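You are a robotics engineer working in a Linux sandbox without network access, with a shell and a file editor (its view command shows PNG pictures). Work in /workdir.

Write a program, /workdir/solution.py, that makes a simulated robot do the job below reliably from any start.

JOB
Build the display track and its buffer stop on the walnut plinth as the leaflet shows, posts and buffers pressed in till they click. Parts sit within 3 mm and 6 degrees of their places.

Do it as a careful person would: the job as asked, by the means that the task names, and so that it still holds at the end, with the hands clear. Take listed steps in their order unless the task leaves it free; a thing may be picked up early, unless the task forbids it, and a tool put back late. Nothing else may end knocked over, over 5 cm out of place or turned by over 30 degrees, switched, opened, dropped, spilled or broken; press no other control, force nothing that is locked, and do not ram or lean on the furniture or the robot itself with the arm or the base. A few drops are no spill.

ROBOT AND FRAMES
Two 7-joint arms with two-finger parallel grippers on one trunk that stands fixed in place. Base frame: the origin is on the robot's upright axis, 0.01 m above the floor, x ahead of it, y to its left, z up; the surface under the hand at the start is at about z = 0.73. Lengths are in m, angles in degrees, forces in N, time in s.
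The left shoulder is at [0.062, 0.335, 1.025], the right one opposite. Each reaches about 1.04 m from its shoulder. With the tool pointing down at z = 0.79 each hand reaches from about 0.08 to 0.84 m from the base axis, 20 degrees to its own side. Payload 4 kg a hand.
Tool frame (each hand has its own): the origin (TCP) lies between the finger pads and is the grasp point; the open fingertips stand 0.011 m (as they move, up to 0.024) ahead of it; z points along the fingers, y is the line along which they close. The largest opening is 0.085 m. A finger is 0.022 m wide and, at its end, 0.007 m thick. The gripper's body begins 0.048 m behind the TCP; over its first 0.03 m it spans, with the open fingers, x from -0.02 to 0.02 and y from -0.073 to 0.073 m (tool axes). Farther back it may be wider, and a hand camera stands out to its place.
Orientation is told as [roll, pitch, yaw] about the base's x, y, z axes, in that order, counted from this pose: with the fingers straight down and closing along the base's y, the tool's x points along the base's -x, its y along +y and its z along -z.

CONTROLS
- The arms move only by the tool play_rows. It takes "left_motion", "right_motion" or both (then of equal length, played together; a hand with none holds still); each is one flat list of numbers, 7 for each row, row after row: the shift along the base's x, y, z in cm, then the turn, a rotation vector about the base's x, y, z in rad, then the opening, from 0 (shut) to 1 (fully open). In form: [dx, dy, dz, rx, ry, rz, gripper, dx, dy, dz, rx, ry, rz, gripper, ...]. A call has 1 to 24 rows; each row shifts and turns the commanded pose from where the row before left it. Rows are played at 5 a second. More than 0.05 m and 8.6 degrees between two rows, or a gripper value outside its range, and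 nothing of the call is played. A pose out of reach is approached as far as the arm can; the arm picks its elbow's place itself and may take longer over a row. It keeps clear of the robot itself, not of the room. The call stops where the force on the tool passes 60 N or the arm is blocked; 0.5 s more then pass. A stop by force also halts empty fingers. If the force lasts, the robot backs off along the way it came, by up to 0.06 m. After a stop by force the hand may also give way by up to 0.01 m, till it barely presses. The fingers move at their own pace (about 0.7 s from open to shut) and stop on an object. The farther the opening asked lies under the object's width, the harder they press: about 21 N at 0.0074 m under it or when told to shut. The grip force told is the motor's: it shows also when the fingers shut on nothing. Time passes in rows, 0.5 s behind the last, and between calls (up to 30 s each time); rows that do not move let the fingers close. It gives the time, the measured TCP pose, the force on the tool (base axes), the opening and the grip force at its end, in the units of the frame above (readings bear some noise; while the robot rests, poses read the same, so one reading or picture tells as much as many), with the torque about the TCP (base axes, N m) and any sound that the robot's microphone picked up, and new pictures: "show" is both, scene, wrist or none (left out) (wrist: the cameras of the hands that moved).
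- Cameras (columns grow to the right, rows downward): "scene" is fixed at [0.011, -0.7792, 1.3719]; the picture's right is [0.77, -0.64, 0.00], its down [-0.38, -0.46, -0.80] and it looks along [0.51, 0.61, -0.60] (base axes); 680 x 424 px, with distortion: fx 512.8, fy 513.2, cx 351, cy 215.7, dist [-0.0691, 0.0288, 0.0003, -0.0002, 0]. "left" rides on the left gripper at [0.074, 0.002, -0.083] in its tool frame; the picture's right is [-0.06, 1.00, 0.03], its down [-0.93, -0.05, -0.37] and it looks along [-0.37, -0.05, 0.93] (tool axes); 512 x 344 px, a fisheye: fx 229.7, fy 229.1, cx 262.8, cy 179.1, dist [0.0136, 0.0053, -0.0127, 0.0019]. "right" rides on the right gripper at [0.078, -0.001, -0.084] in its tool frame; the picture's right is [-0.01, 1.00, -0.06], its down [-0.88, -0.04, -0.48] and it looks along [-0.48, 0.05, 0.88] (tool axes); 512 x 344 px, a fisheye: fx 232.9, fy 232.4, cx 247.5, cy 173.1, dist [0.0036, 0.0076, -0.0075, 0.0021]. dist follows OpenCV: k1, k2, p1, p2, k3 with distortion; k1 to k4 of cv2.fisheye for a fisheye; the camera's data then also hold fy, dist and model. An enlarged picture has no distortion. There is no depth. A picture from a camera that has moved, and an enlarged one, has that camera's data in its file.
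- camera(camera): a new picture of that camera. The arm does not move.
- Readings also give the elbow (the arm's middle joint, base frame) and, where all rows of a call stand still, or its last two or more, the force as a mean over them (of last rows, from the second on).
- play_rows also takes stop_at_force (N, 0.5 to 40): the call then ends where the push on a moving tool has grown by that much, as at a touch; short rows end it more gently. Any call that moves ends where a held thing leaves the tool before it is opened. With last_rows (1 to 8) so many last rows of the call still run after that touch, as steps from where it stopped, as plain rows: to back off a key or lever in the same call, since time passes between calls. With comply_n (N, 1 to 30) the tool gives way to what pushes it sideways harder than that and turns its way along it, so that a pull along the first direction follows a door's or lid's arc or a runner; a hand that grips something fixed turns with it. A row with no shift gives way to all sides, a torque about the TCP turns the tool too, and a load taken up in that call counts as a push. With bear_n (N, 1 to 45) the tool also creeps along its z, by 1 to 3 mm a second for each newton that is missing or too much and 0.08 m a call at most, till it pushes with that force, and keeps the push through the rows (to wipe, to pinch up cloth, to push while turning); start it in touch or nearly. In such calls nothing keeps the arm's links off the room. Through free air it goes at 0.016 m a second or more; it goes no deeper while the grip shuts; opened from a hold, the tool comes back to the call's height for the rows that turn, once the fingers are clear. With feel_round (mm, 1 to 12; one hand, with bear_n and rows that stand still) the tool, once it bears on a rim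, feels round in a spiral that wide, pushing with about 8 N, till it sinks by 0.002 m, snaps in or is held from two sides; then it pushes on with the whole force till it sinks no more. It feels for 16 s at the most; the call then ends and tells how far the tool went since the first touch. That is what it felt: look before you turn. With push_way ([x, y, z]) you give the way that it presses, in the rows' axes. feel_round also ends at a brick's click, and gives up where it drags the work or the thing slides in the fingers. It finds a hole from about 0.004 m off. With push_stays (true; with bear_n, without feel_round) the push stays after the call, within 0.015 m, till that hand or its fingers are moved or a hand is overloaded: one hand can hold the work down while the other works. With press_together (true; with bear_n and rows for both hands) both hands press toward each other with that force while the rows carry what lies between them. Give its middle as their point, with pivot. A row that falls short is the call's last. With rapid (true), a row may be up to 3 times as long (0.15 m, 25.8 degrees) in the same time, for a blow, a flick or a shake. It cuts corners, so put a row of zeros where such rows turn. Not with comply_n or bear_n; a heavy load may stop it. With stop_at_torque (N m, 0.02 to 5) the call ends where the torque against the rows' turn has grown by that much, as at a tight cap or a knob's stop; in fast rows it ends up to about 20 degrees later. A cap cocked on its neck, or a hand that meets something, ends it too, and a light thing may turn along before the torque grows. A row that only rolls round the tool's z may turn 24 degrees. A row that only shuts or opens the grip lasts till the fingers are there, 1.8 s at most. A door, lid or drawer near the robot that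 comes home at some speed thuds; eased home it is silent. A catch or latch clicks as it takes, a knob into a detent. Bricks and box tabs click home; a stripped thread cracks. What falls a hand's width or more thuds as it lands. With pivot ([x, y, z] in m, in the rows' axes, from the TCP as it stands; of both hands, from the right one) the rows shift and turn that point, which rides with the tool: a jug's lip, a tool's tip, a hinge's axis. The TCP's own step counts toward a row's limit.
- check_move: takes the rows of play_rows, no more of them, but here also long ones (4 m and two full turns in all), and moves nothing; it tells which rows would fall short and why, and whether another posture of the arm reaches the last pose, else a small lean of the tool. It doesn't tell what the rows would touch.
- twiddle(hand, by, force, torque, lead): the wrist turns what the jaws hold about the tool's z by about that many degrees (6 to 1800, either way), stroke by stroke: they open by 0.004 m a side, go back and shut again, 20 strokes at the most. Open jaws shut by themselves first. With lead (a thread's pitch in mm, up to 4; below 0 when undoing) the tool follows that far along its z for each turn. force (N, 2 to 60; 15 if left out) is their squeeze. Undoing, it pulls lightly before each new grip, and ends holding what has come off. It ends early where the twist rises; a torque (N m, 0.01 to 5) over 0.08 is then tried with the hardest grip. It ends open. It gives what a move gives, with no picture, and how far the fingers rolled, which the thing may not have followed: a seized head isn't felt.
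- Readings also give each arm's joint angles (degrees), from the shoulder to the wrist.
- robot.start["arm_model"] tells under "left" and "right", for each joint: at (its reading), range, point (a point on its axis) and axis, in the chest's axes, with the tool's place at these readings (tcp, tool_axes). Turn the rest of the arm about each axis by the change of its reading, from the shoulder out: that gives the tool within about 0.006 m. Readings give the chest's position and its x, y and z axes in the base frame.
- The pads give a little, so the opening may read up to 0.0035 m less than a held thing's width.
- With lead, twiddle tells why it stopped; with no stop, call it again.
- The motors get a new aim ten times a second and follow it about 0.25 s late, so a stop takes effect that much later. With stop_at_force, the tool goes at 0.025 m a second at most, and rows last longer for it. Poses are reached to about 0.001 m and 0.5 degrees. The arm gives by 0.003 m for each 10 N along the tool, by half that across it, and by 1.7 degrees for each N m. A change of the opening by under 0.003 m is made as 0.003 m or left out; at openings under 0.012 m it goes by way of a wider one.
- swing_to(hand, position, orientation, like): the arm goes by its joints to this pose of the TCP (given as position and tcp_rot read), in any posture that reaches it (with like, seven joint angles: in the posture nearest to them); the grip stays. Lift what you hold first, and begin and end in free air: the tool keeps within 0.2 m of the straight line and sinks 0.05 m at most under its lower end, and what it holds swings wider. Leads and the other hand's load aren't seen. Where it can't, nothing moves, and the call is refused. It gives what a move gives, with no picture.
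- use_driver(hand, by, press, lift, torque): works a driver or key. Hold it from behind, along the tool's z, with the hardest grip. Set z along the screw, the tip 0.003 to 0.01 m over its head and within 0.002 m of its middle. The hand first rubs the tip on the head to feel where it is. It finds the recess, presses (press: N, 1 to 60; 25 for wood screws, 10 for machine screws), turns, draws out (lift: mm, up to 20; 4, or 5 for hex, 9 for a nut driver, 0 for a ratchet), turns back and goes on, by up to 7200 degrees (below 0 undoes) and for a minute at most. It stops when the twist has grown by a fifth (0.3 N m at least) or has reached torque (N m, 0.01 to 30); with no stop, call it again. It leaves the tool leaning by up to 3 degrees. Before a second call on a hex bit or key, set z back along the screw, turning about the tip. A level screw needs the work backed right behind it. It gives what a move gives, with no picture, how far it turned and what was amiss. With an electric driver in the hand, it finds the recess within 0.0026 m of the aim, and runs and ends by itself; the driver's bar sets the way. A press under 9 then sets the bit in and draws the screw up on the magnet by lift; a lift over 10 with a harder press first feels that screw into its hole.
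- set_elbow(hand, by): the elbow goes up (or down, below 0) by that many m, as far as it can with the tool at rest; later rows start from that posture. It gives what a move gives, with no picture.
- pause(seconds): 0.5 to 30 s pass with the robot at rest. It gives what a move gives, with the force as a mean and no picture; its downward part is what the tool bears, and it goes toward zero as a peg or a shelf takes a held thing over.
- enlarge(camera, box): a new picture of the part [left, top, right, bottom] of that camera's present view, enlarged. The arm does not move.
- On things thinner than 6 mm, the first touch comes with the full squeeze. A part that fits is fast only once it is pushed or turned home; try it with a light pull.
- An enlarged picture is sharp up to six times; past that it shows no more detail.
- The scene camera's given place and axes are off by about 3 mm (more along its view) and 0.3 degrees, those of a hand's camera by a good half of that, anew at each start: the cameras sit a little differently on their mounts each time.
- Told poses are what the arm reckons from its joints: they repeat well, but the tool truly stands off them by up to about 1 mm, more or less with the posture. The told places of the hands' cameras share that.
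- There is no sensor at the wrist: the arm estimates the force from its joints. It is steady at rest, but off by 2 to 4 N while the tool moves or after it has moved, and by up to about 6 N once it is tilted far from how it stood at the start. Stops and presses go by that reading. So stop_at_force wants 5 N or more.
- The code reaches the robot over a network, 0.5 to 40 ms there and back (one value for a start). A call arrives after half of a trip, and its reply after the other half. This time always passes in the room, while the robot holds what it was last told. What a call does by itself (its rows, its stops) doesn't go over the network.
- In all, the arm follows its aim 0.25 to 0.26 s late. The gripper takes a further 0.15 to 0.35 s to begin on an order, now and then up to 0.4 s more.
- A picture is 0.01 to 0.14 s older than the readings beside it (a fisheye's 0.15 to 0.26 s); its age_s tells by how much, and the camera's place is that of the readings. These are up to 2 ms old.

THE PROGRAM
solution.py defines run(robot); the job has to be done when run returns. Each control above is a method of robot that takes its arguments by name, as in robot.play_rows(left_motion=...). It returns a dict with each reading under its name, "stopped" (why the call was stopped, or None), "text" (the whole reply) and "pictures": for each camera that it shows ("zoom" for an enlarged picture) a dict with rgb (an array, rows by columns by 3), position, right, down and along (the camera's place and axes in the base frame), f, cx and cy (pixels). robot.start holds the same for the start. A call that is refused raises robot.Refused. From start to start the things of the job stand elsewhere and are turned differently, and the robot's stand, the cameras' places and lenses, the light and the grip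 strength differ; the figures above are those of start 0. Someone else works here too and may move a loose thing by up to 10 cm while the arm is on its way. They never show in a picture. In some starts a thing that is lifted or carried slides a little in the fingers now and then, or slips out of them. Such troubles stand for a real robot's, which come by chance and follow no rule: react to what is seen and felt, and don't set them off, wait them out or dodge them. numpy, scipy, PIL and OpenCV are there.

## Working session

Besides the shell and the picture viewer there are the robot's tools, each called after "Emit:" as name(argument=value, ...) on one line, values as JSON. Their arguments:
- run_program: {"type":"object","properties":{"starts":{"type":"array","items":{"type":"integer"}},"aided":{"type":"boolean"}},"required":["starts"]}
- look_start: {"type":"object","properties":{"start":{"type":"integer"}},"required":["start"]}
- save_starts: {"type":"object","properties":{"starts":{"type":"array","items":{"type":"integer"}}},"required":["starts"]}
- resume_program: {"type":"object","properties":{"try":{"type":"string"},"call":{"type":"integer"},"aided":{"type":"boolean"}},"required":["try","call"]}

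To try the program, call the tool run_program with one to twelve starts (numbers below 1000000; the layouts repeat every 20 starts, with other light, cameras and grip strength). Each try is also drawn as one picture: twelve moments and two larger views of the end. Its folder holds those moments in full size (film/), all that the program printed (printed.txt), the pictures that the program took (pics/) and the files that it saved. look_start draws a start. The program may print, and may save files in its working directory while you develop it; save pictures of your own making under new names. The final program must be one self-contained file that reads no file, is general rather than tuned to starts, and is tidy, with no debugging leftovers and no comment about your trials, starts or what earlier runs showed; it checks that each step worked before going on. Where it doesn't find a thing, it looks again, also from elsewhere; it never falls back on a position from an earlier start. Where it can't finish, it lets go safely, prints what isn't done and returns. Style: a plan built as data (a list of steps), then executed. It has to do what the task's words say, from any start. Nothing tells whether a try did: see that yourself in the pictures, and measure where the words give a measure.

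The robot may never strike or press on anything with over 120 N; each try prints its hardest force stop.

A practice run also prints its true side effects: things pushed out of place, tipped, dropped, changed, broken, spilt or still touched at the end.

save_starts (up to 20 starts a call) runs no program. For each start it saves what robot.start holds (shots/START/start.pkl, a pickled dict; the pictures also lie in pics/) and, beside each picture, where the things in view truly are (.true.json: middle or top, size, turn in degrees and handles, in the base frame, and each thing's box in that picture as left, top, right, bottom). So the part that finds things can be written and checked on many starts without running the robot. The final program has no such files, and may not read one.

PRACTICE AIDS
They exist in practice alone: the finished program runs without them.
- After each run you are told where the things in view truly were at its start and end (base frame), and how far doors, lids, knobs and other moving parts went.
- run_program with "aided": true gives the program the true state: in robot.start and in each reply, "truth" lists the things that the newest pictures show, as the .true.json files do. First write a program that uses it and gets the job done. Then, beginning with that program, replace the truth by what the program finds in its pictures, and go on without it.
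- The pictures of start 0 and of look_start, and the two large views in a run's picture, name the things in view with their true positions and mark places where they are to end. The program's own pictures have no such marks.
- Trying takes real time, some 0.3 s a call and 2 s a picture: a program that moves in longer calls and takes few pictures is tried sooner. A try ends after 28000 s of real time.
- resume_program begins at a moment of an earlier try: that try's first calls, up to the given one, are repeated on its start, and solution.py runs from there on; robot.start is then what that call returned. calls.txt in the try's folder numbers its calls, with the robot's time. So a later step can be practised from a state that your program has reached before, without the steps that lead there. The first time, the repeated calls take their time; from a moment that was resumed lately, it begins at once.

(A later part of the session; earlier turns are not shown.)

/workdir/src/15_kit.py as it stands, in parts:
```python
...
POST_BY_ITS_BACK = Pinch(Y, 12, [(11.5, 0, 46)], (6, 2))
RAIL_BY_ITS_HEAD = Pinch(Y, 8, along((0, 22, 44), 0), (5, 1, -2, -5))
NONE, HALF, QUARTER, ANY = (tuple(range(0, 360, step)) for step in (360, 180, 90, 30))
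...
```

```bash
cd /workdir && cat src/50_planner.py
```

```text
# --------------------------------------------------------------------------
# Planning: routes, grasps and handovers
# --------------------------------------------------------------------------

STAND_OFF = 45 * MM
PICK_SLACKS, PUT_SLACKS = (14, 9, 5), (7,)
EASY_LEAN = 47
LEANS_AND_ROLLS = [(EASY_LEAN, (0,)), (EASY_LEAN, (0, -6, 6, -13, 13)), (70, (0, -13, 13))]
DETOURS = [(0, 0), (0, 35), (0, 60), (50, 40), (0, 90), (90, 90), (170, 90), (60, 180), (200, 200)]


def glide(start, end, long_way=False, stride=15 * MM, twist=6):
    """Poses from start to end; the tool leans the short way and rolls either way."""
    axis, lean = np.cross(start[:3, 2], end[:3, 2]), angle(start[:3, 2], end[:3, 2])
    roll = heading(turned(start, axis, lean)[:3, :3].T @ end[:3, 0])
    roll -= np.copysign(360, roll) * long_way
    shift = end[:3, 3] - start[:3, 3]
    count = int(max(np.linalg.norm(shift) / stride, np.hypot(lean, roll) / twist)) + 1
    return [shifted(turned(start, axis, lean * t) @ turn(Z, roll * t), shift * t)
            for t in np.arange(1, count + 1) / count]


def followable(arm, poses):
    """Whether the arm can pass through the poses without winding its wrist past the end of its range."""
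    rolls = arm.joints[6:]
    for pose in poses:
        options = arm.linkage.postures(pose)[:, 6]
        rolls = options[np.any(np.abs(options[:, None] - rolls) < 90, axis=1)]
        if not len(rolls):
            return False
    return True


def routes(arm, room, goal):
    """Free ways to the goal as lists of poses: first those well within the joints' ranges, the direct ones first."""
    start, opening = arm.aim, arm.width
    margin = min(15 * MM, *(room.gap(arm, pose, opening, arm.load) - 2 * MM for pose in (start, goal)))
    for easy, (back, up), long_way in itertools.product((True, False), DETOURS, (False, True)):
        first, last = (shifted(pose, np.array([-back, 0, up]) * MM) for pose in (start, goal))
        for via, pose in ((first, start), (last, goal)):
            via[0, 3] = max(via[0, 3], min(pose[0, 3], 0.3))
            via[2, 3] = max(pose[2, 3], min(start[2, 3], goal[2, 3]) + up * MM)
        legs = [(start, first, False), (first, last, long_way), (last, goal, False)]
        legs = [leg for leg in legs if leg[2] or not np.allclose(leg[0], leg[1])]
        if (followable(arm, [pose for leg in legs for pose in glide(*leg, 80 * MM, 25)]) == easy
                and all(room.gap(arm, pose, opening, arm.load) > margin for leg in legs for pose in glide(*leg))):
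            yield [pose for leg in legs for pose in (leg[0], *glide(*leg, 34 * MM, 7.5))][1:] or [goal]


def backed(pose, distance=STAND_OFF):
    return pose @ frame(-distance * Z)


@dataclass(eq=False)
class Grasp:
    """The tool's pose in a part's frame, the width between the pads, and how awkward a hold it is."""
    tool: np.ndarray
    width: float
    cost: float


@lru_cache(maxsize=None)
def grasps(scale, *pinches):
    found = []
    for rank, pinch in enumerate(pinches):
        forward = -Z if pinch.axis is not Z else -X
        base = frame(axes=np.column_stack([np.cross(pinch.axis, forward), pinch.axis, forward]))
        for spot, offset, pitch, flip, bite in itertools.product(pinch.spots, pinch.offsets, range(0, 360, 15), (0, 180), pinch.bites):
            tool = frame(np.array(spot) * scale * MM) @ base @ turn(Y, pitch) @ frame(offset * MM * X) @ turn(Z, flip)
            width = pinch.width * scale * MM
            off_centre = np.linalg.norm(np.subtract(spot, pinch.spots[0])) + abs(offset)
            cost = 40 * rank + 0.5 * off_centre + 2.5 * (pinch.bites[0] - bite)
            aside, _, ahead = apply(inverse(tool), np.reshape(pinch.flank, (-1, 3)) * scale * MM).T / MM
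            if not pinch.flank or np.sum((np.abs(aside) < 10) & (ahead < bite * scale - 2)) >= 3:
                found.append(Grasp(backed(tool, fingertip(width) - bite * scale * MM), width, cost))
    return found


@dataclass(eq=False)
class Hold:
    """An arm with a grasp on a part, which is taken as spun about its axis, and how far the jaws may open."""
    arm: Arm
    grasp: Grasp
    spin: np.ndarray
    opening: float
    cost: float

    def tool(self, pose):
        return pose @ self.spin @ self.grasp.tool

    def twins(self, spins):
        """The same hold, told for each of the spins that leave the part unchanged."""
        return [replace(self, grasp=replace(self.grasp, tool=turn(Z, spin) @ self.grasp.tool), spin=self.spin @ turn(Z, -spin))
                for spin in spins]


def strain(arm, poses):
    """How near the arm comes to poses that failed it and to the ends of its ranges; infinite beyond those."""
    postures = [arm.linkage.postures(pose) for pose in poses]
    if not all(map(len, postures)) or np.ptp([joints[0, 6] for joints in postures]) > 90:
        return np.inf
    stretch = max(map(arm.linkage.stretch, poses))
    snags = sum(np.all(np.less(apart(poses[0], snag), (60 * MM, 12))) for snag in arm.snags)
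    return (40 * snags + 300 * max(0, stretch - 0.95) + 0.3 * max(0, abs(postures[0][0, 6]) - 140)
            + 3 * (len(ELBOWS) - min(map(len, postures))) + 30 * max(0, -arm.side * poses[0][1, 3]))


def holds(arm, room, pose, choice, slacks, spins, most_lean, rolls=(0,)):
    """The ways in which the arm can reach a part at that pose; the best for each grasp of the choice.

    Jaws that come in rolled tip the part by that much as they shut.
    """
    best = {}
    spins, rolls = [turn(Z, spin) for spin in spins], [turn(X, roll) for roll in rolls]
    for roll, grasp, spin in itertools.product(rolls, choice, spins):
        if roll is not rolls[0]:
            tips = backed(grasp.tool, -fingertip(grasp.width))
            spin = spin @ tips @ roll @ inverse(tips)
        tool = pose @ spin @ grasp.tool
        if -tool[2, 2] < np.cos(np.radians(most_lean)) or abs(tool[2, 1]) > most_lean / 150:
            continue
        cost = grasp.cost + 0.4 * angle(tool[:3, 2], -Z) + (20 if roll is rolls[0] else 100) * abs(tool[2, 1])
        if grasp in best and best[grasp].cost <= cost or arm.linkage.stretch(tool) > 0.99:
            continue
        for slack in slacks:
            opening = grasp.width + slack * MM
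            if room.gap(arm, tool, opening) > 1.2 * MM:
                cost += 1.5 * (slacks[0] - slack) + strain(arm, [tool, backed(tool), shifted(tool, STAND_OFF * Z)])
                clear = min(room.gap(arm, backed(tool, d), opening) - d / 15 for d in (15 * MM, STAND_OFF)) > 0
                if clear and cost < (best[grasp].cost if grasp in best else np.inf):
                    best[grasp] = Hold(arm, grasp, spin, opening, cost)
                break
    return best


def camera_first(options):
    """Of some holds, those with the camera on the side of the part's peg, where it sees the hole; if there are any."""
    return {grasp: hold for grasp, hold in options.items() if grasp.tool[2, 0] < 0} or options


def plan_pinch(bench, arms, step, pinch):
    """A hold with that pinch on a step's part in its seat."""
    seat, choice, spins = bench.seat(step), grasps(bench.scale, pinch), KINDS[step.kind].spins
    return cheapest([(hold.cost + 50 * apart(arm.pose, seat)[0], hold) for arm in arms
                     for hold in holds(arm, bench.room(), seat, choice, (10,), spins, EASY_LEAN).values()],
                    f"no hand can reach the {step.kind}")[0]


def plan_poke(arms, room, point):
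    """An arm and a tool pose that set the shut fingertips on a point from above."""
    options = []
    for arm, yaw, lean in itertools.product(arms, range(0, 360, 15), (0, -15, 15, -30, 30)):
        tip = np.array([11 * MM * np.sign(lean), 0, fingertip(0)])
        tool = frame(point) @ turn(Z, yaw) @ turn(Y, -lean) @ FINGERS_DOWN @ frame(-tip)
        if room.gap(arm, shifted(tool, 5 * MM * Z), 0) > 3.5 * MM:
            options.append((abs(lean) + strain(arm, [tool, backed(tool)]) + 0.02 * apart(arm.pose, tool)[1]
                            + 20 * apart(arm.pose, tool)[0], arm, tool))
    return cheapest(options, "no hand can reach there")


def plan_brace(arm, room, point, way):
    """A tool pose that sets the arm's shut fingertips against a point, to take a level push along that way."""
    options = []
    for yaw, lean, flip in itertools.product((0, -20, 20), (60, 52, 45), (180, 0)):
        tool = frame(point) @ turn(Z, heading(way) + yaw) @ turn(Y, lean) @ FINGERS_DOWN @ turn(Z, flip)
        corner = np.sign(np.round(-way @ tool[:3, :3], 1)) * (11 * MM, 7 * MM, fingertip(0))
        tool = tool @ frame(-corner)
        if room.gap(arm, shifted(tool, 8 * MM * way), 0) > 3 * MM:
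            options.append((2 * abs(yaw) - lean - flip / 18 + strain(arm, [tool, backed(tool)]), tool))
    return cheapest(options, "there is no room to hold against the push")[0]


def plan_vantage(arms, room, target, offset):
    """An arm and a tool pose from which its camera sees the target, from about that offset."""
    options = []
    for arm, pull, yaw in itertools.product(arms, (0, 0.06, 0.12, 0.2), range(0, 360, 30)):
        eye = target + offset + pull * unit((np.array([0.35, 0.3 * arm.side, 0]) - target - offset) * (1, 1, 0))
        tool = turn(Z, yaw) @ FINGERS_DOWN
        sight = tool[:3, :3] @ (Z - 0.15 * X)
        tool = turned(tool, np.cross(sight, target - eye), angle(sight, target - eye))
        tool = shifted(tool, eye - apply(tool, arm.camera[:3, 3]))
        cost = 300 * pull + strain(arm, [tool]) + 0.05 * apart(arm.pose, tool)[1] + 20 * apart(arm.pose, tool)[0]
        if cost < min([np.inf] + [option[0] for option in options]) and room.gap(arm, tool, FULL_OPENING) > 15 * MM:
            options.append((cost, arm, tool))
    return cheapest(options, "no hand can look there")


def within_reach(arm, room, wish, target):
    """A free pose that the arm reaches, from which the target looks much as from the wished one."""
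    across = np.cross(Z, arm.linkage.shoulder - target)
    poses = [(lean + 0.4 * abs(roll), turned(wish @ turn(Z, roll), across, lean, target))
             for lean, roll in itertools.product(range(0, 50, 8), (0, -20, 20))]
    return cheapest([(cost + strain(arm, [pose]), pose) for cost, pose in poses
                     if room.gap(arm, pose, FULL_OPENING) > 18 * MM], "the hand cannot get there")[0]


def cheapest(options, complaint):
    cost, *choice = min(options, key=lambda option: option[0], default=[np.inf])
    if cost == np.inf:
        raise Setback(complaint)
    return choice


def leave_room(giver, taker):
    """Whether two holds leave each other room on one part."""
    giving = Room(giver.arm.body(giver.grasp.tool, giver.grasp.width + 12 * MM))
    return all(giving.gap_to(apply(piece.pose, piece.shape.skin(10 * MM)), 9 * MM, 8 * MM) > 8 * MM
               for back in (0, 20 * MM, STAND_OFF)
               for piece in taker.arm.body(backed(taker.grasp.tool, back), taker.grasp.width + 16 * MM))


def meeting(room, part, giver, taker, place):
    """A pose at that place for a part that passes from one hold to the other, or None."""
    first, second = giver.grasp.tool[:3, 2], taker.grasp.tool[:3, 2]
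    left, up = unit(second - first) * giver.arm.side, -unit(first + second)
    level = frame(axes=np.array([np.cross(left, up), left, up])) @ frame(-part.at(frame()).middle)
    options = []
    for yaw, pitch in itertools.product((0, -20, 20, -40, 40), (0, -25, 25, -55, 55, -85, 85)):
        pose = frame(place) @ turn(Z, yaw) @ turn(Y, pitch) @ level
        tools = [(hold.arm, pose @ hold.grasp.tool) for hold in (giver, taker)]
        cost = 0.2 * (abs(yaw) + abs(pitch)) + sum(strain(arm, [tool, backed(tool)]) for arm, tool in tools)
        if cost < 35 and all(room.gap(arm, tool, 40 * MM, part.at(inverse(tool) @ pose)) > 12 * MM for arm, tool in tools):
            options.append((cost, pose))
    return min(options, key=lambda option: option[0])[1] if options else None


@dataclass
class Transfer:
    """A part is picked with one hold and put with another, or with the same.

    It is handed over at the meeting pose, if there is one. It goes to its seat,
    or first to a stopover on the table, where it can be taken anew.
    """
    part: Thing
    pick: Hold
    put: Hold
    meeting: np.ndarray = None
    stopover: np.ndarray = None

    def __lt__(self, other):
        return self.pick.cost + self.put.cost < other.pick.cost + other.put.cost


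class TransferPlanner:
    """Finds how one of some like parts can get to a seat. Helpers, arms with their tool poses, will be busy there."""

    def __init__(self, bench, arms, parts, seat, helpers, most_lean, rolls):
        self.bench, self.arms, self.parts, self.rolls = bench, arms, parts, rolls
        self.holds = partial(holds, spins=KINDS[parts[0].kind].spins, most_lean=most_lean)
        self.every = grasps(bench.scale, *KINDS[parts[0].kind].pinches)
        self.room = bench.room(but=parts[0] if len(parts) == 1 else None)
        crowded = Room(self.room.things + [piece for arm, tool in helpers.items() for piece in arm.body(tool, 0)])
        self.puts = {arm: self.holds(arm, crowded, seat, self.every, PUT_SLACKS) for arm in arms if arm not in helpers}
        if helpers:
            self.puts = {arm: camera_first(puts) for arm, puts in self.puts.items()}

    def picks(self, arm, choice):
        return [(part, pick) for part in self.parts for pick in
                self.holds(arm, self.bench.room(but=part), part.pose, choice, PICK_SLACKS, rolls=self.rolls).values()]

    def best(self):
        direct = [Transfer(part, pick, puts[pick.grasp]) for arm, puts in self.puts.items()
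                  for part, pick in self.picks(arm, puts)]
        if direct:
            return min(direct)
        picks = [option for arm in self.arms for option in self.picks(arm, self.every)]
        return self.handed_over(picks) or self.by_stopover(picks)

    def handed_over(self, picks):
        picks = [(part, twin) for part, pick in picks for twin in pick.twins(KINDS[part.kind].spins)]
        puts = [put for puts in self.puts.values() for put in puts.values()]
        if not picks or not puts or KINDS[self.parts[0].kind].round:
            return None
        first, second = np.array([pick.grasp.tool for _, pick in picks]), np.array([put.grasp.tool for put in puts])
        cosines = first[:, :3, 2] @ second[:, :3, 2].T
        fitting = np.argwhere((cosines < 0.57) & (cosines > -0.88) & (cdist(first[:, :3, 3], second[:, :3, 3]) > 40 * MM))
        pairs = sorted(Transfer(*picks[i], puts[j]) for i, j in fitting if picks[i][1].arm is not puts[j].arm)
        pairs = list(itertools.islice((pair for pair in thinned(pairs, 8000) if leave_room(pair.pick, pair.put)), 16))
        spots = [self.bench.spot(0.15, -self.bench.plinth.place[1]), *self.bench.free_spots(self.parts[0])[:2]]
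        places = [spot + height * Z for spot in spots for height in (0.075, 0.1)] + [spot + 0.15 * Z for spot in spots]
        for place, pair in itertools.product(places, pairs):
            pair.meeting = meeting(self.room, pair.part, pair.pick, pair.put, place)
            if pair.meeting is not None:
                return pair
        return None

    def by_stopover(self, picks):
        """Sets a part down where it can go straight on to its seat or, failing that, where it lies free."""
        if not picks:
            return None
        part = min(picks, key=lambda option: option[1].cost)[0]
        picks = {arm: {pick.grasp: pick for other, pick in picks if other is part and pick.arm is arm} for arm in self.arms}
        room, fallback = self.bench.room(but=part), None
        for spot, up, yaw in itertools.product(self.bench.free_spots(part), KINDS[part.kind].ups, range(0, 360, 45)):
            pose = frame(spot + 6 * MM * Z) @ turn(Z, yaw) @ resting(part.shape, up)
            if room.gap_to(apply(pose, part.shape.skin(4 * MM))) < 5 * MM:
                continue
            transfers = [Transfer(part, picks[arm][grasp], put, stopover=pose) for arm in self.arms
                         for grasp, put in self.holds(arm, room, pose, picks[arm], PICK_SLACKS[:1]).items()]
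            if transfers and any(self.holds(arm, room, shifted(pose, -6 * MM * Z), puts, PICK_SLACKS[:1])
                                 for arm, puts in self.puts.items()):
                return min(transfers)
            fallback = fallback or min(transfers, default=None)
        return fallback if fallback and apart(fallback.stopover, part.pose)[0] > 40 * MM else None


def plan_transfer(bench, arms, parts, seat, helpers):
    """The transfer of one of the parts towards the seat, with as little lean and roll as will do; or None."""
    plans = (TransferPlanner(bench, arms, parts, seat, helpers, *limits).best() for limits in LEANS_AND_ROLLS)
    return next(filter(None, plans), None)


def drags(bench, part):
    """Short level shifts that bring a hemmed-in part to where a hand has room over it; the best first."""
    room, skin = Room(bench.things(but=part)), apply(part.pose, part.shape.skin(4 * MM))
    funnel = part.middle + Shape().lathe([(22, 0), (45, 40), (75, 85)]).corners

    def cost(shift):
        brink = max(0, bench.table.distance(part.middle + shift - 0.1 * Z) + 60 * MM)
        away = max(0, np.linalg.norm((part.middle + shift)[:2] - (0.45, 0)) - 0.25)
        crowding = -room.gap_to(funnel + shift, 0, -1)
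        return 50 * (brink + crowding) + 0.4 * (crowding > MM) + 3 * away + abs(np.linalg.norm(shift) - 30 * MM)

    def free(shift):
        return room.gap_to(skin + shift + 2 * MM * Z, 0, -2 * MM) >= -2 * MM

    lines = [list(itertools.takewhile(free, np.outer(np.arange(5, 300, 5) * MM, turn(Z, yaw)[:3, 0])))
             for yaw in heading(part.pose[:3, 0]) + np.arange(0, 360, 15)]
    if not any(lines):
        raise Setback(f"the {part.kind} is wedged")
    shifts = sorted((min(line, key=cost) for line in lines if line), key=cost)
    return [shift for shift in shifts if cost(shift) < cost(shifts[0]) + 0.3]


def plan_scoop(bench, arms, part):
    """A hold, its tool pose and a drag, with jaws that go round the whole of a small part, however it lies.

    If possible, one finger stands behind the part. The drag is cut short where the hand would have no room.
    """
    choice = grasps(bench.scale, Pinch(Y, KINDS[part.kind].length, [(0, 0, 0)], (-2, -5), (0, -4, 4, -8, 8)))
    feet = [frame(np.r_[part.middle[:2], part.corners[:, 2].min()]) @ turn(Z, yaw) for yaw in range(0, 180, 10)]
    room = bench.room(but=part)
    strokes = [(10 * rank - 150 * share - 4 * min(25, share * np.linalg.norm(shift) / MM), share * shift)
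               for rank, shift in enumerate(drags(bench, part)) for share in (1, 0.75, 0.5, 0.25)]
    options = [(cost + hold.cost + 150 * abs(unit(shift) @ foot[:3, 0]), hold, hold.tool(foot), shift)
               for arm, foot in itertools.product(arms, feet)
               for hold in holds(arm, room, foot, choice, PICK_SLACKS, NONE, 20).values() for cost, shift in strokes]
    for _, hold, tool, shift in sorted(options, key=lambda option: option[0]):
        if all(room.gap(hold.arm, shifted(tool, share * shift), hold.opening) > 0 for share in np.linspace(1, 0, 15)):
            return hold, tool, shift
    raise Setback(f"the {part.kind} is wedged")
```

```bash
cd /workdir && grep -n -A9 "^def rail_shape\|^def rest_shape" src/10_shapes.py; cat src/30_arm.py
```

```text
162:def rail_shape(scale):
163-    """The lower edge of the head does not show from above, so it is drawn a little under it."""
164-    shape = Shape(scale, 1.5).board(264, 6, (-9, 4)).block((-132, 132), (-4, 4), (4, 9))
165-    top, under = ([(132 * a, y * b, z) for a, b in CORNERS] for y, z in ((4, 9), (3.6, 4)))
166-    for corner in top:
167-        shape.line(corner, corner - 5 * Z)
168-    return shape.loop(top).loop(under)
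169-
170-
171-def post_shape(scale):
--
209:def rest_shape(scale):
210-    shape = Shape(scale).block((-60, 60), (-29, 29), (-12, -6))
211-    for near, far in ((-29, -22.5), (-15.5, 15.5), (22.5, 29)):
212-        shape.block((-60, 60), (near, far), (-12, 0))
213-        for x in (-60, 60):
214-            shape.line((x, near, 0), (x, far, 0))
215-    for y in (-29, 29):
216-        shape.line((-60, y, 0), (60, y, 0))
217-    return shape.loop([(-60, -29, -12), (60, -29, -12), (60, 29, -12), (-60, 29, -12)])
218-
# --------------------------------------------------------------------------
# Arms
# --------------------------------------------------------------------------

FULL_OPENING = 85 * MM
ELBOWS = (-45, -65, -25, -5)
JOINT_SLACK = np.array([5, 5, 5, 9, 5, 4, 7])


class Linkage:
    """An arm's kinematics, for postures with the elbow up and somewhat outward."""

    def __init__(self, model, chest):
        axes, points = unit(np.array(model["axis"])), np.array(model["point"]) + chest
        self.limits = np.array(model["range"])
        self._set_joints(axes, points)
        links = self.links(-np.array(model["at"]))
        self._set_joints(np.einsum("jab,jb->ja", links[:, :3, :3], axes),
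                         np.array([apply(link, point) for link, point in zip(links, points)]))
        self.tool = links[6] @ frame(np.array(model["tcp"]) + chest, np.array(model["tool_axes"]).T)
        self.shoulder = self.points[1]
        self.span = np.linalg.norm(self.points[5] - self.shoulder)

    def _set_joints(self, axes, points):
        self.axes, self.points = axes, points
        self.twists = np.zeros((7, 4, 4))
        self.twists[:, :3, :3] = np.cross(np.eye(3), axes[:, None])
        self.twists[:, :3, 3] = np.cross(points, axes)

    def links(self, joints):
        """How far each link has moved from the straight arm."""
        radians = np.radians(joints)[..., None, None]
        links = np.eye(4) + np.sin(radians) * self.twists + (1 - np.cos(radians)) * (self.twists @ self.twists)
        for j in range(1, 7):
            links[..., j, :, :] = links[..., j - 1, :, :] @ links[..., j, :, :]
        return links

    def wrist(self, pose):
        return apply(pose @ inverse(self.tool), self.points[5])

    def stretch(self, pose):
        return np.linalg.norm(self.wrist(pose) - self.shoulder) / self.span

    def postures(self, pose):
        """The joint angles, well inside their ranges, that give the pose: none or a few sets."""
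        if self.stretch(pose) > 0.995:
            return np.zeros((0, 7))
        wrist, free = self.wrist(pose), [0, 1, 3]
        swing = heading(wrist - self.shoulder) * np.sign(self.axes[0, 2])
        joints = np.array([[swing + 0.4 * elbow, 45, elbow, 80, 0, 0, 0] for elbow in ELBOWS], float)
        for _ in range(12):
            links = self.links(joints)
            points = np.einsum("kjab,jb->kja", links[..., :3, :3], self.points) + links[..., :3, 3]
            miss = wrist - points[:, 5]
            if np.abs(miss).max() < 0.5 * MM:
                break
            axes = np.einsum("kjab,jb->kja", links[..., :3, :3], self.axes)
            rates = np.cross(axes, points[:, 5:6] - points)[:, free]
            change = np.linalg.solve(rates @ rates.transpose(0, 2, 1) + 1e-5 * np.eye(3), rates @ miss[..., None])
            joints[:, free] += np.clip(np.degrees(change[..., 0]), -25, 25)
        basis = np.array([np.cross(self.axes[5], self.axes[4]), self.axes[5], self.axes[4]])
        rest = basis @ links[:, 3, :3, :3].transpose(0, 2, 1) @ pose[:3, :3] @ self.tool[:3, :3].T @ basis.T
        joints[:, 4:] = Rotation.from_matrix(rest).as_euler("ZYZ", degrees=True)
        joints[:, 6] *= np.sign(self.axes[4] @ self.axes[6])
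        inside = (joints > self.limits[:, 0] + JOINT_SLACK) & (joints < self.limits[:, 1] - JOINT_SLACK)
        return joints[inside.all(axis=1) & (np.linalg.norm(miss, axis=1) < 2 * MM)]


class Arm:
    """One arm with its gripper and camera."""

    def __init__(self, robot, hand):
        self.robot, self.hand = robot, hand
        self.side = 1 if hand == "left" else -1
        self.linkage = Linkage(robot.start["arm_model"][hand], np.array(robot.start["chest position"]))
        self.reading = robot.start
        self.aim = self.pose
        self.jaws = min(self.width, FULL_OPENING)
        self.mount = Mount()
        self.lens = robot.start["pictures"][hand]
        self.camera = inverse(self.pose) @ View(self.lens, self.mount, []).told
        self.wrist_shape = wrist_shape(self.camera[:3, 3])
        self.load = None
        self.dropped = None
        self.steady = True
        self.tare = self.force
        self.clicks = 0
        self.snags = []

    @property
    def pose(self):
        tilt = Rotation.from_euler("xyz", self.reading[self.hand + "_tcp_rot"], degrees=True)
        return frame(self.reading[self.hand + "_position"], tilt.as_matrix()) @ FINGERS_DOWN

    @property
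    def width(self):
        return self.reading[self.hand + "_gripper_width"]

    @property
    def force(self):
        return np.array(self.reading[self.hand + "_contact_force"])

    @property
    def joints(self):
        return np.array(self.reading[self.hand + "_joint angles"])

    def fingers(self, pose, opening):
        return Thing("fingers", finger_shape(max(0, round(opening / MM))), pose)

    def body(self, pose, opening):
        return [self.fingers(pose, opening), Thing("wrist", self.wrist_shape, pose)]

    def carried(self, pose):
        """The load, which is kept in the tool frame, as it stands with the tool at that pose."""
        return [self.load.at(pose @ self.load.pose)] if self.load else []

    def _rows(self, steps):
        return {self.hand + "_motion": [float(value) for step in steps
                                        for value in (*step[:3] * 100, *step[3:], self.jaws / FULL_OPENING)]}

    def call(self, control, **arguments):
        try:
            reply = getattr(self.robot, control)(**arguments)
        except self.robot.Refused as refusal:
            raise Setback(f"{control} was refused: {refusal}") from refusal
        self.clicks += any(sound in reply["text"].partition("heard:")[2] for sound in ("snap", "click"))
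        return reply

    def play(self, steps, **options):
        """Plays the steps; tells whether they all ran."""
        for first in range(0, len(steps), 24):
            batch = steps[first:first + 24]
            self.reading = self.call("play_rows", **self._rows(batch), **options)
            stopped = self.reading["stopped"]
            self.steady = not (np.any(batch[-2:]) or stopped)
            for step in batch:
                self.aim = self.pose if stopped else stepped(self.aim, step)
            if self.load and (self.width < 3 * MM or "left the tool" in (stopped or "")):
                self.dropped, self.load = self.carried(self.pose)[0], None
                raise Setback(f"the {self.dropped.kind} slipped out of the fingers")
            distance, degrees = apart(self.pose, self.aim)
            if stopped or max(distance / (15 * MM), degrees / 6) > 1 + np.linalg.norm(self.force) / 15:
                self.aim = self.pose
                return False
        return True

    def steps_through(self, poses, stride, twist=8.0):
        steps = []
        for start, end in zip([self.aim, *poses], poses):
            length, degrees = apart(start, end)
            count = int(max(length / stride, degrees / twist)) + 1
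            steps += [step_between(start, end) / count] * count
        return steps

    def move(self, *poses, stride=35 * MM, rest=2, **options):
        return self.play(self.steps_through(poses, stride) + [np.zeros(6)] * rest, **options)

    def nudge(self, goal, about=None, **options):
        """Makes up what the readings say is missing to a near goal, for a point that rides with the tool.

        A small lean is left alone: the wrist would stick and throw the tool off sideways.
        The tool starts out in free air, so what force it reads there is kept as its tare.
        """
        self.tare = self.force
        about = goal[:3, 3] if about is None else about
        spin = step_between(self.pose, goal)[3:]
        if angle(self.pose[:3, 2], goal[:3, 2]) < 0.8:
            spin = (spin @ goal[:3, 2]) * goal[:3, 2]
        reached = stepped(self.pose, np.r_[0, 0, 0, spin])
        shift = about - apply(reached @ inverse(goal), about)
        return self.move(stepped(self.aim, np.r_[shift, spin]), **options)

    def can_follow(self, poses):
        poses = thinned(poses, 24)
        steps = [step_between(a, b) for a, b in zip([self.aim, *poses], poses)]
        return "fall short" not in self.call("check_move", **self._rows(steps))["text"]

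    def set_jaws(self, opening):
        opening = float(np.clip(opening, 0, FULL_OPENING))
        if opening != self.jaws:
            self.jaws = opening
            self.play([np.zeros(6)] * (4 + int(abs(opening - self.width) / (25 * MM))))

    def swing(self, pose):
        """Goes to the pose by the joints, into a posture with the elbow up and out."""
        like = {"like": joints.tolist() for joints in self.linkage.postures(pose)[:1]}
        tilt = Rotation.from_matrix((pose @ FINGERS_DOWN)[:3, :3]).as_euler("xyz", degrees=True)
        self.reading = self.call("swing_to", hand=self.hand, position=pose[:3, 3].tolist(), orientation=tilt.tolist(), **like)
        self.aim, self.steady = self.pose if self.reading["stopped"] else pose, False

    def pixels(self, points):
        return lens_project(self.lens, apply(inverse(self.pose @ self.camera @ self.mount.offset), points))

    def look(self, points=None):
        """A picture from this hand once it is at rest: the whole view, or enlarged round the points."""
        if not self.steady:
            self.play([np.zeros(6)] * 2)
        if points is None:
            picture = self.call("camera", camera=self.hand)["pictures"][self.hand]
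        else:
            pixels, size = self.pixels(points), np.array(self.lens["rgb"].shape[1::-1])
            low, high = pixels.min(axis=0), pixels.max(axis=0)
            pad = np.maximum(8, (np.array([88, 40]) - (high - low)) / 2)
            rim = np.array([0.13 * size[0], 0])
            box = np.r_[np.clip(low - pad, rim, size - rim - 40), np.clip(high + pad, rim + 40, size - rim)]
            picture = self.call("enlarge", camera=self.hand, box=[int(edge) for edge in box])["pictures"]["zoom"]
        return View(picture, self.mount, [self.fingers(self.pose, self.width)])


def bear(pusher, way, force, point, travel=20 * MM, helper=None):
    """From a light touch, an arm presses along the way up to a click, that force or that travel, and eases off again.

    An arm bends sideways under load, so it goes in steps that keep the point on its line and the tool square.
    A helper takes turns with it: from the other side, it answers the push and holds its ground.
    """
    ways = {helper: -way, pusher: way} if helper else {pusher: way}
    before = {arm: copy(arm) for arm in ways}

    def gone(arm):
        return apply(arm.pose @ inverse(before[arm].pose), point) - point

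    for _, (arm, way) in itertools.product(range(24), ways.items()):
        pace = 1.4 * MM
        if arm is helper:
            unmet = sum(each.force - each.tare for each in ways) @ way
            pace = np.clip((0.9 + 0.2 * unmet) * MM - 0.8 * gone(arm) @ way, -0.5 * MM, 2.5 * MM)
        spin = 0.6 * step_between(arm.pose, before[arm].pose)[3:]
        shift = (pace + gone(arm) @ way) * way - gone(arm) - np.cross(spin, point - arm.pose[:3, 3])
        moved = arm.move(stepped(arm.aim, np.r_[shift, spin] + 0.15 * step_between(arm.pose, arm.aim)), rest=0)
        note("bear", gone(arm) * 1000, f"pace {pace * 1000:.1f} push {(arm.tare - arm.force) @ way:.1f}")
        if (not moved or arm.clicks > before[arm].clicks or (before[arm].force - arm.force) @ way > force
                or sum(gone(arm) @ way for arm, way in ways.items()) > travel):
            break
    eased = {arm: shifted(before[arm].aim, gone(arm) @ way * way) for arm, way in ways.items()}
    turns = 1 + int(apart(pusher.aim, eased[pusher])[0] / (2.5 * MM)) if helper else 1
    for turns_left, arm in itertools.product(range(turns, 0, -1), ways):
        arm.move(stepped(arm.aim, step_between(arm.aim, eased[arm]) / turns_left), stride=4 * MM, rest=0)
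```

```bash
cd /workdir && cp -r src src_bak077 && sed -i 's/RAIL_BY_ITS_HEAD = Pinch(Y, 8, along((0, 22, 44), 0), (5, 1, -2, -5))/RAIL_BY_ITS_HEAD = Pinch(Y, 8, along((0, 22, 44), 0), (5, 0, -2, -5))/' src/15_kit.py && awk 'length>120 && !/note\(/ {print FILENAME":"FNR": "length": "$0}' src/*.py
```

```text
src/10_shapes.py:97: 124:         if np.any(ends.min(axis=0) > corners.max(axis=0) + swell) or np.any(ends.max(axis=0) < corners.min(axis=0) - swell):
src/15_kit.py:10: 123:     A round flank meets the pads only along a line; if its points are given, some of them have to lie well within the pads.
src/15_kit.py:133: 122:            clicks=True, into=BEAM, brace=(0, -y / 10, -14), strains=POSTS[n - 1]) for n, y in enumerate(BUFFER_HOLES, 1)),
src/20_vision.py:135: 121:         return self.offsets[np.arange(len(self.offsets)), best], np.take_along_axis(weights, best[..., None], -1)[..., 0]
src/20_vision.py:172: 131:     beside = (np.abs(np.sum(gaps * normals[near], axis=1)) < width) & (np.abs(np.sum(normals[far] * normals[near], axis=1)) > 0.95)
src/20_vision.py:237: 129:         weakest = eigvalsh(rates.T * met @ rates + 0.5 * share * np.eye(6), rates.T * probes.shares @ rates + 0.5 * np.eye(6))[0]
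src/30_arm.py:188: 126:         self.reading = self.call("swing_to", hand=self.hand, position=pose[:3, 3].tolist(), orientation=tilt.tolist(), **like)
src/40_bench.py:30: 121:         """Notes a thing, unless something else is known to be in its place. A sleeper may have dropped into a pocket."""
src/50_planner.py:68: 135:         for spot, offset, pitch, flip, bite in itertools.product(pinch.spots, pinch.offsets, range(0, 360, 15), (0, 180), pinch.bites):
src/50_planner.py:93: 127:         return [replace(self, grasp=replace(self.grasp, tool=turn(Z, spin) @ self.grasp.tool), spin=self.spin @ turn(Z, -spin))
src/50_planner.py:222: 123:         if cost < 35 and all(room.gap(arm, tool, 40 * MM, part.at(inverse(tool) @ pose)) > 12 * MM for arm, tool in tools):
src/50_planner.py:276: 122:         fitting = np.argwhere((cosines < 0.57) & (cosines > -0.88) & (cdist(first[:, :3, 3], second[:, :3, 3]) > 40 * MM))
src/50_planner.py:292: 124:         picks = {arm: {pick.grasp: pick for other, pick in picks if other is part and pick.arm is arm} for arm in self.arms}
src/60_search.py:21: 121:     moat = [((x + 7 * MM) * a, (y + 7 * MM) * b, z) for a, b in sides + [side[::-1] for side in sides] for z in (0, top)]
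src/60_search.py:77: 124:         total = 0.5 + self.likelihood(kind) + self.likelihood("table") + self.likelihood("trim") * (self.outside > -14 * MM)
src/60_search.py:139: 121:     trims = [[np.concatenate(column) for column in zip(*(chart.trim(ahead[:3, k]) for chart in charts))] for k in (0, 1)]
src/60_search.py:167: 123:             options += [fit(sized(seen, scale, view.eye), views, spread(2.5, 0.4)) for scale in np.arange(0.9, 1.11, 0.01)]
src/60_search.py:195: 126:         return fit(Thing("leaflet", leaflet_shape(scale), pose), views, doubt * (1, 1, 0.1, 0.1, 0.1, 1), known, pose[:3, :3])
src/65_scout.py:52: 123:         waits = [frame(high[:3, 3], arm.aim[:3, :3]), *(high @ turn(Z, yaw * arm.side) @ FINGERS_DOWN for yaw in (0, 150))]
src/65_scout.py:235: 127:                     options += [fit(work.at(guess.pose @ turn(Z, spin)), [view], sliding(10, 3), bench.loose) for spin in HALF]
src/70_builder.py:9: 122:         """Brings the hold's arm to its stand-off from the tool pose, with the other one out of the way; gives the arm."""
src/70_builder.py:265: 125:         return step.clicks and self.clicked() or any(later.into is step and later.name in self.bench.built for later in PLAN)
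src/70_builder.py:273: 128:         screens = bench.loose + other.body(other.pose, other.width) + (arm.carried(arm.pose) or [seated, bench.part(step.name)])
src/70_builder.py:296: 125:         """Lowers the load into its seat; tells whether it went in. One that clicks is pressed firmly once it has entered."""
src/70_builder.py:348: 125:         """Pushes ever harder, until the load clicks home or is deep enough to be let go; tells whether it is in its hole."""
src/70_builder.py:459: 129:                 bench.mount(step.name, part if step.brace or step is BEAM else part.at(shifted(bench.seat(step), -short * free)))
```

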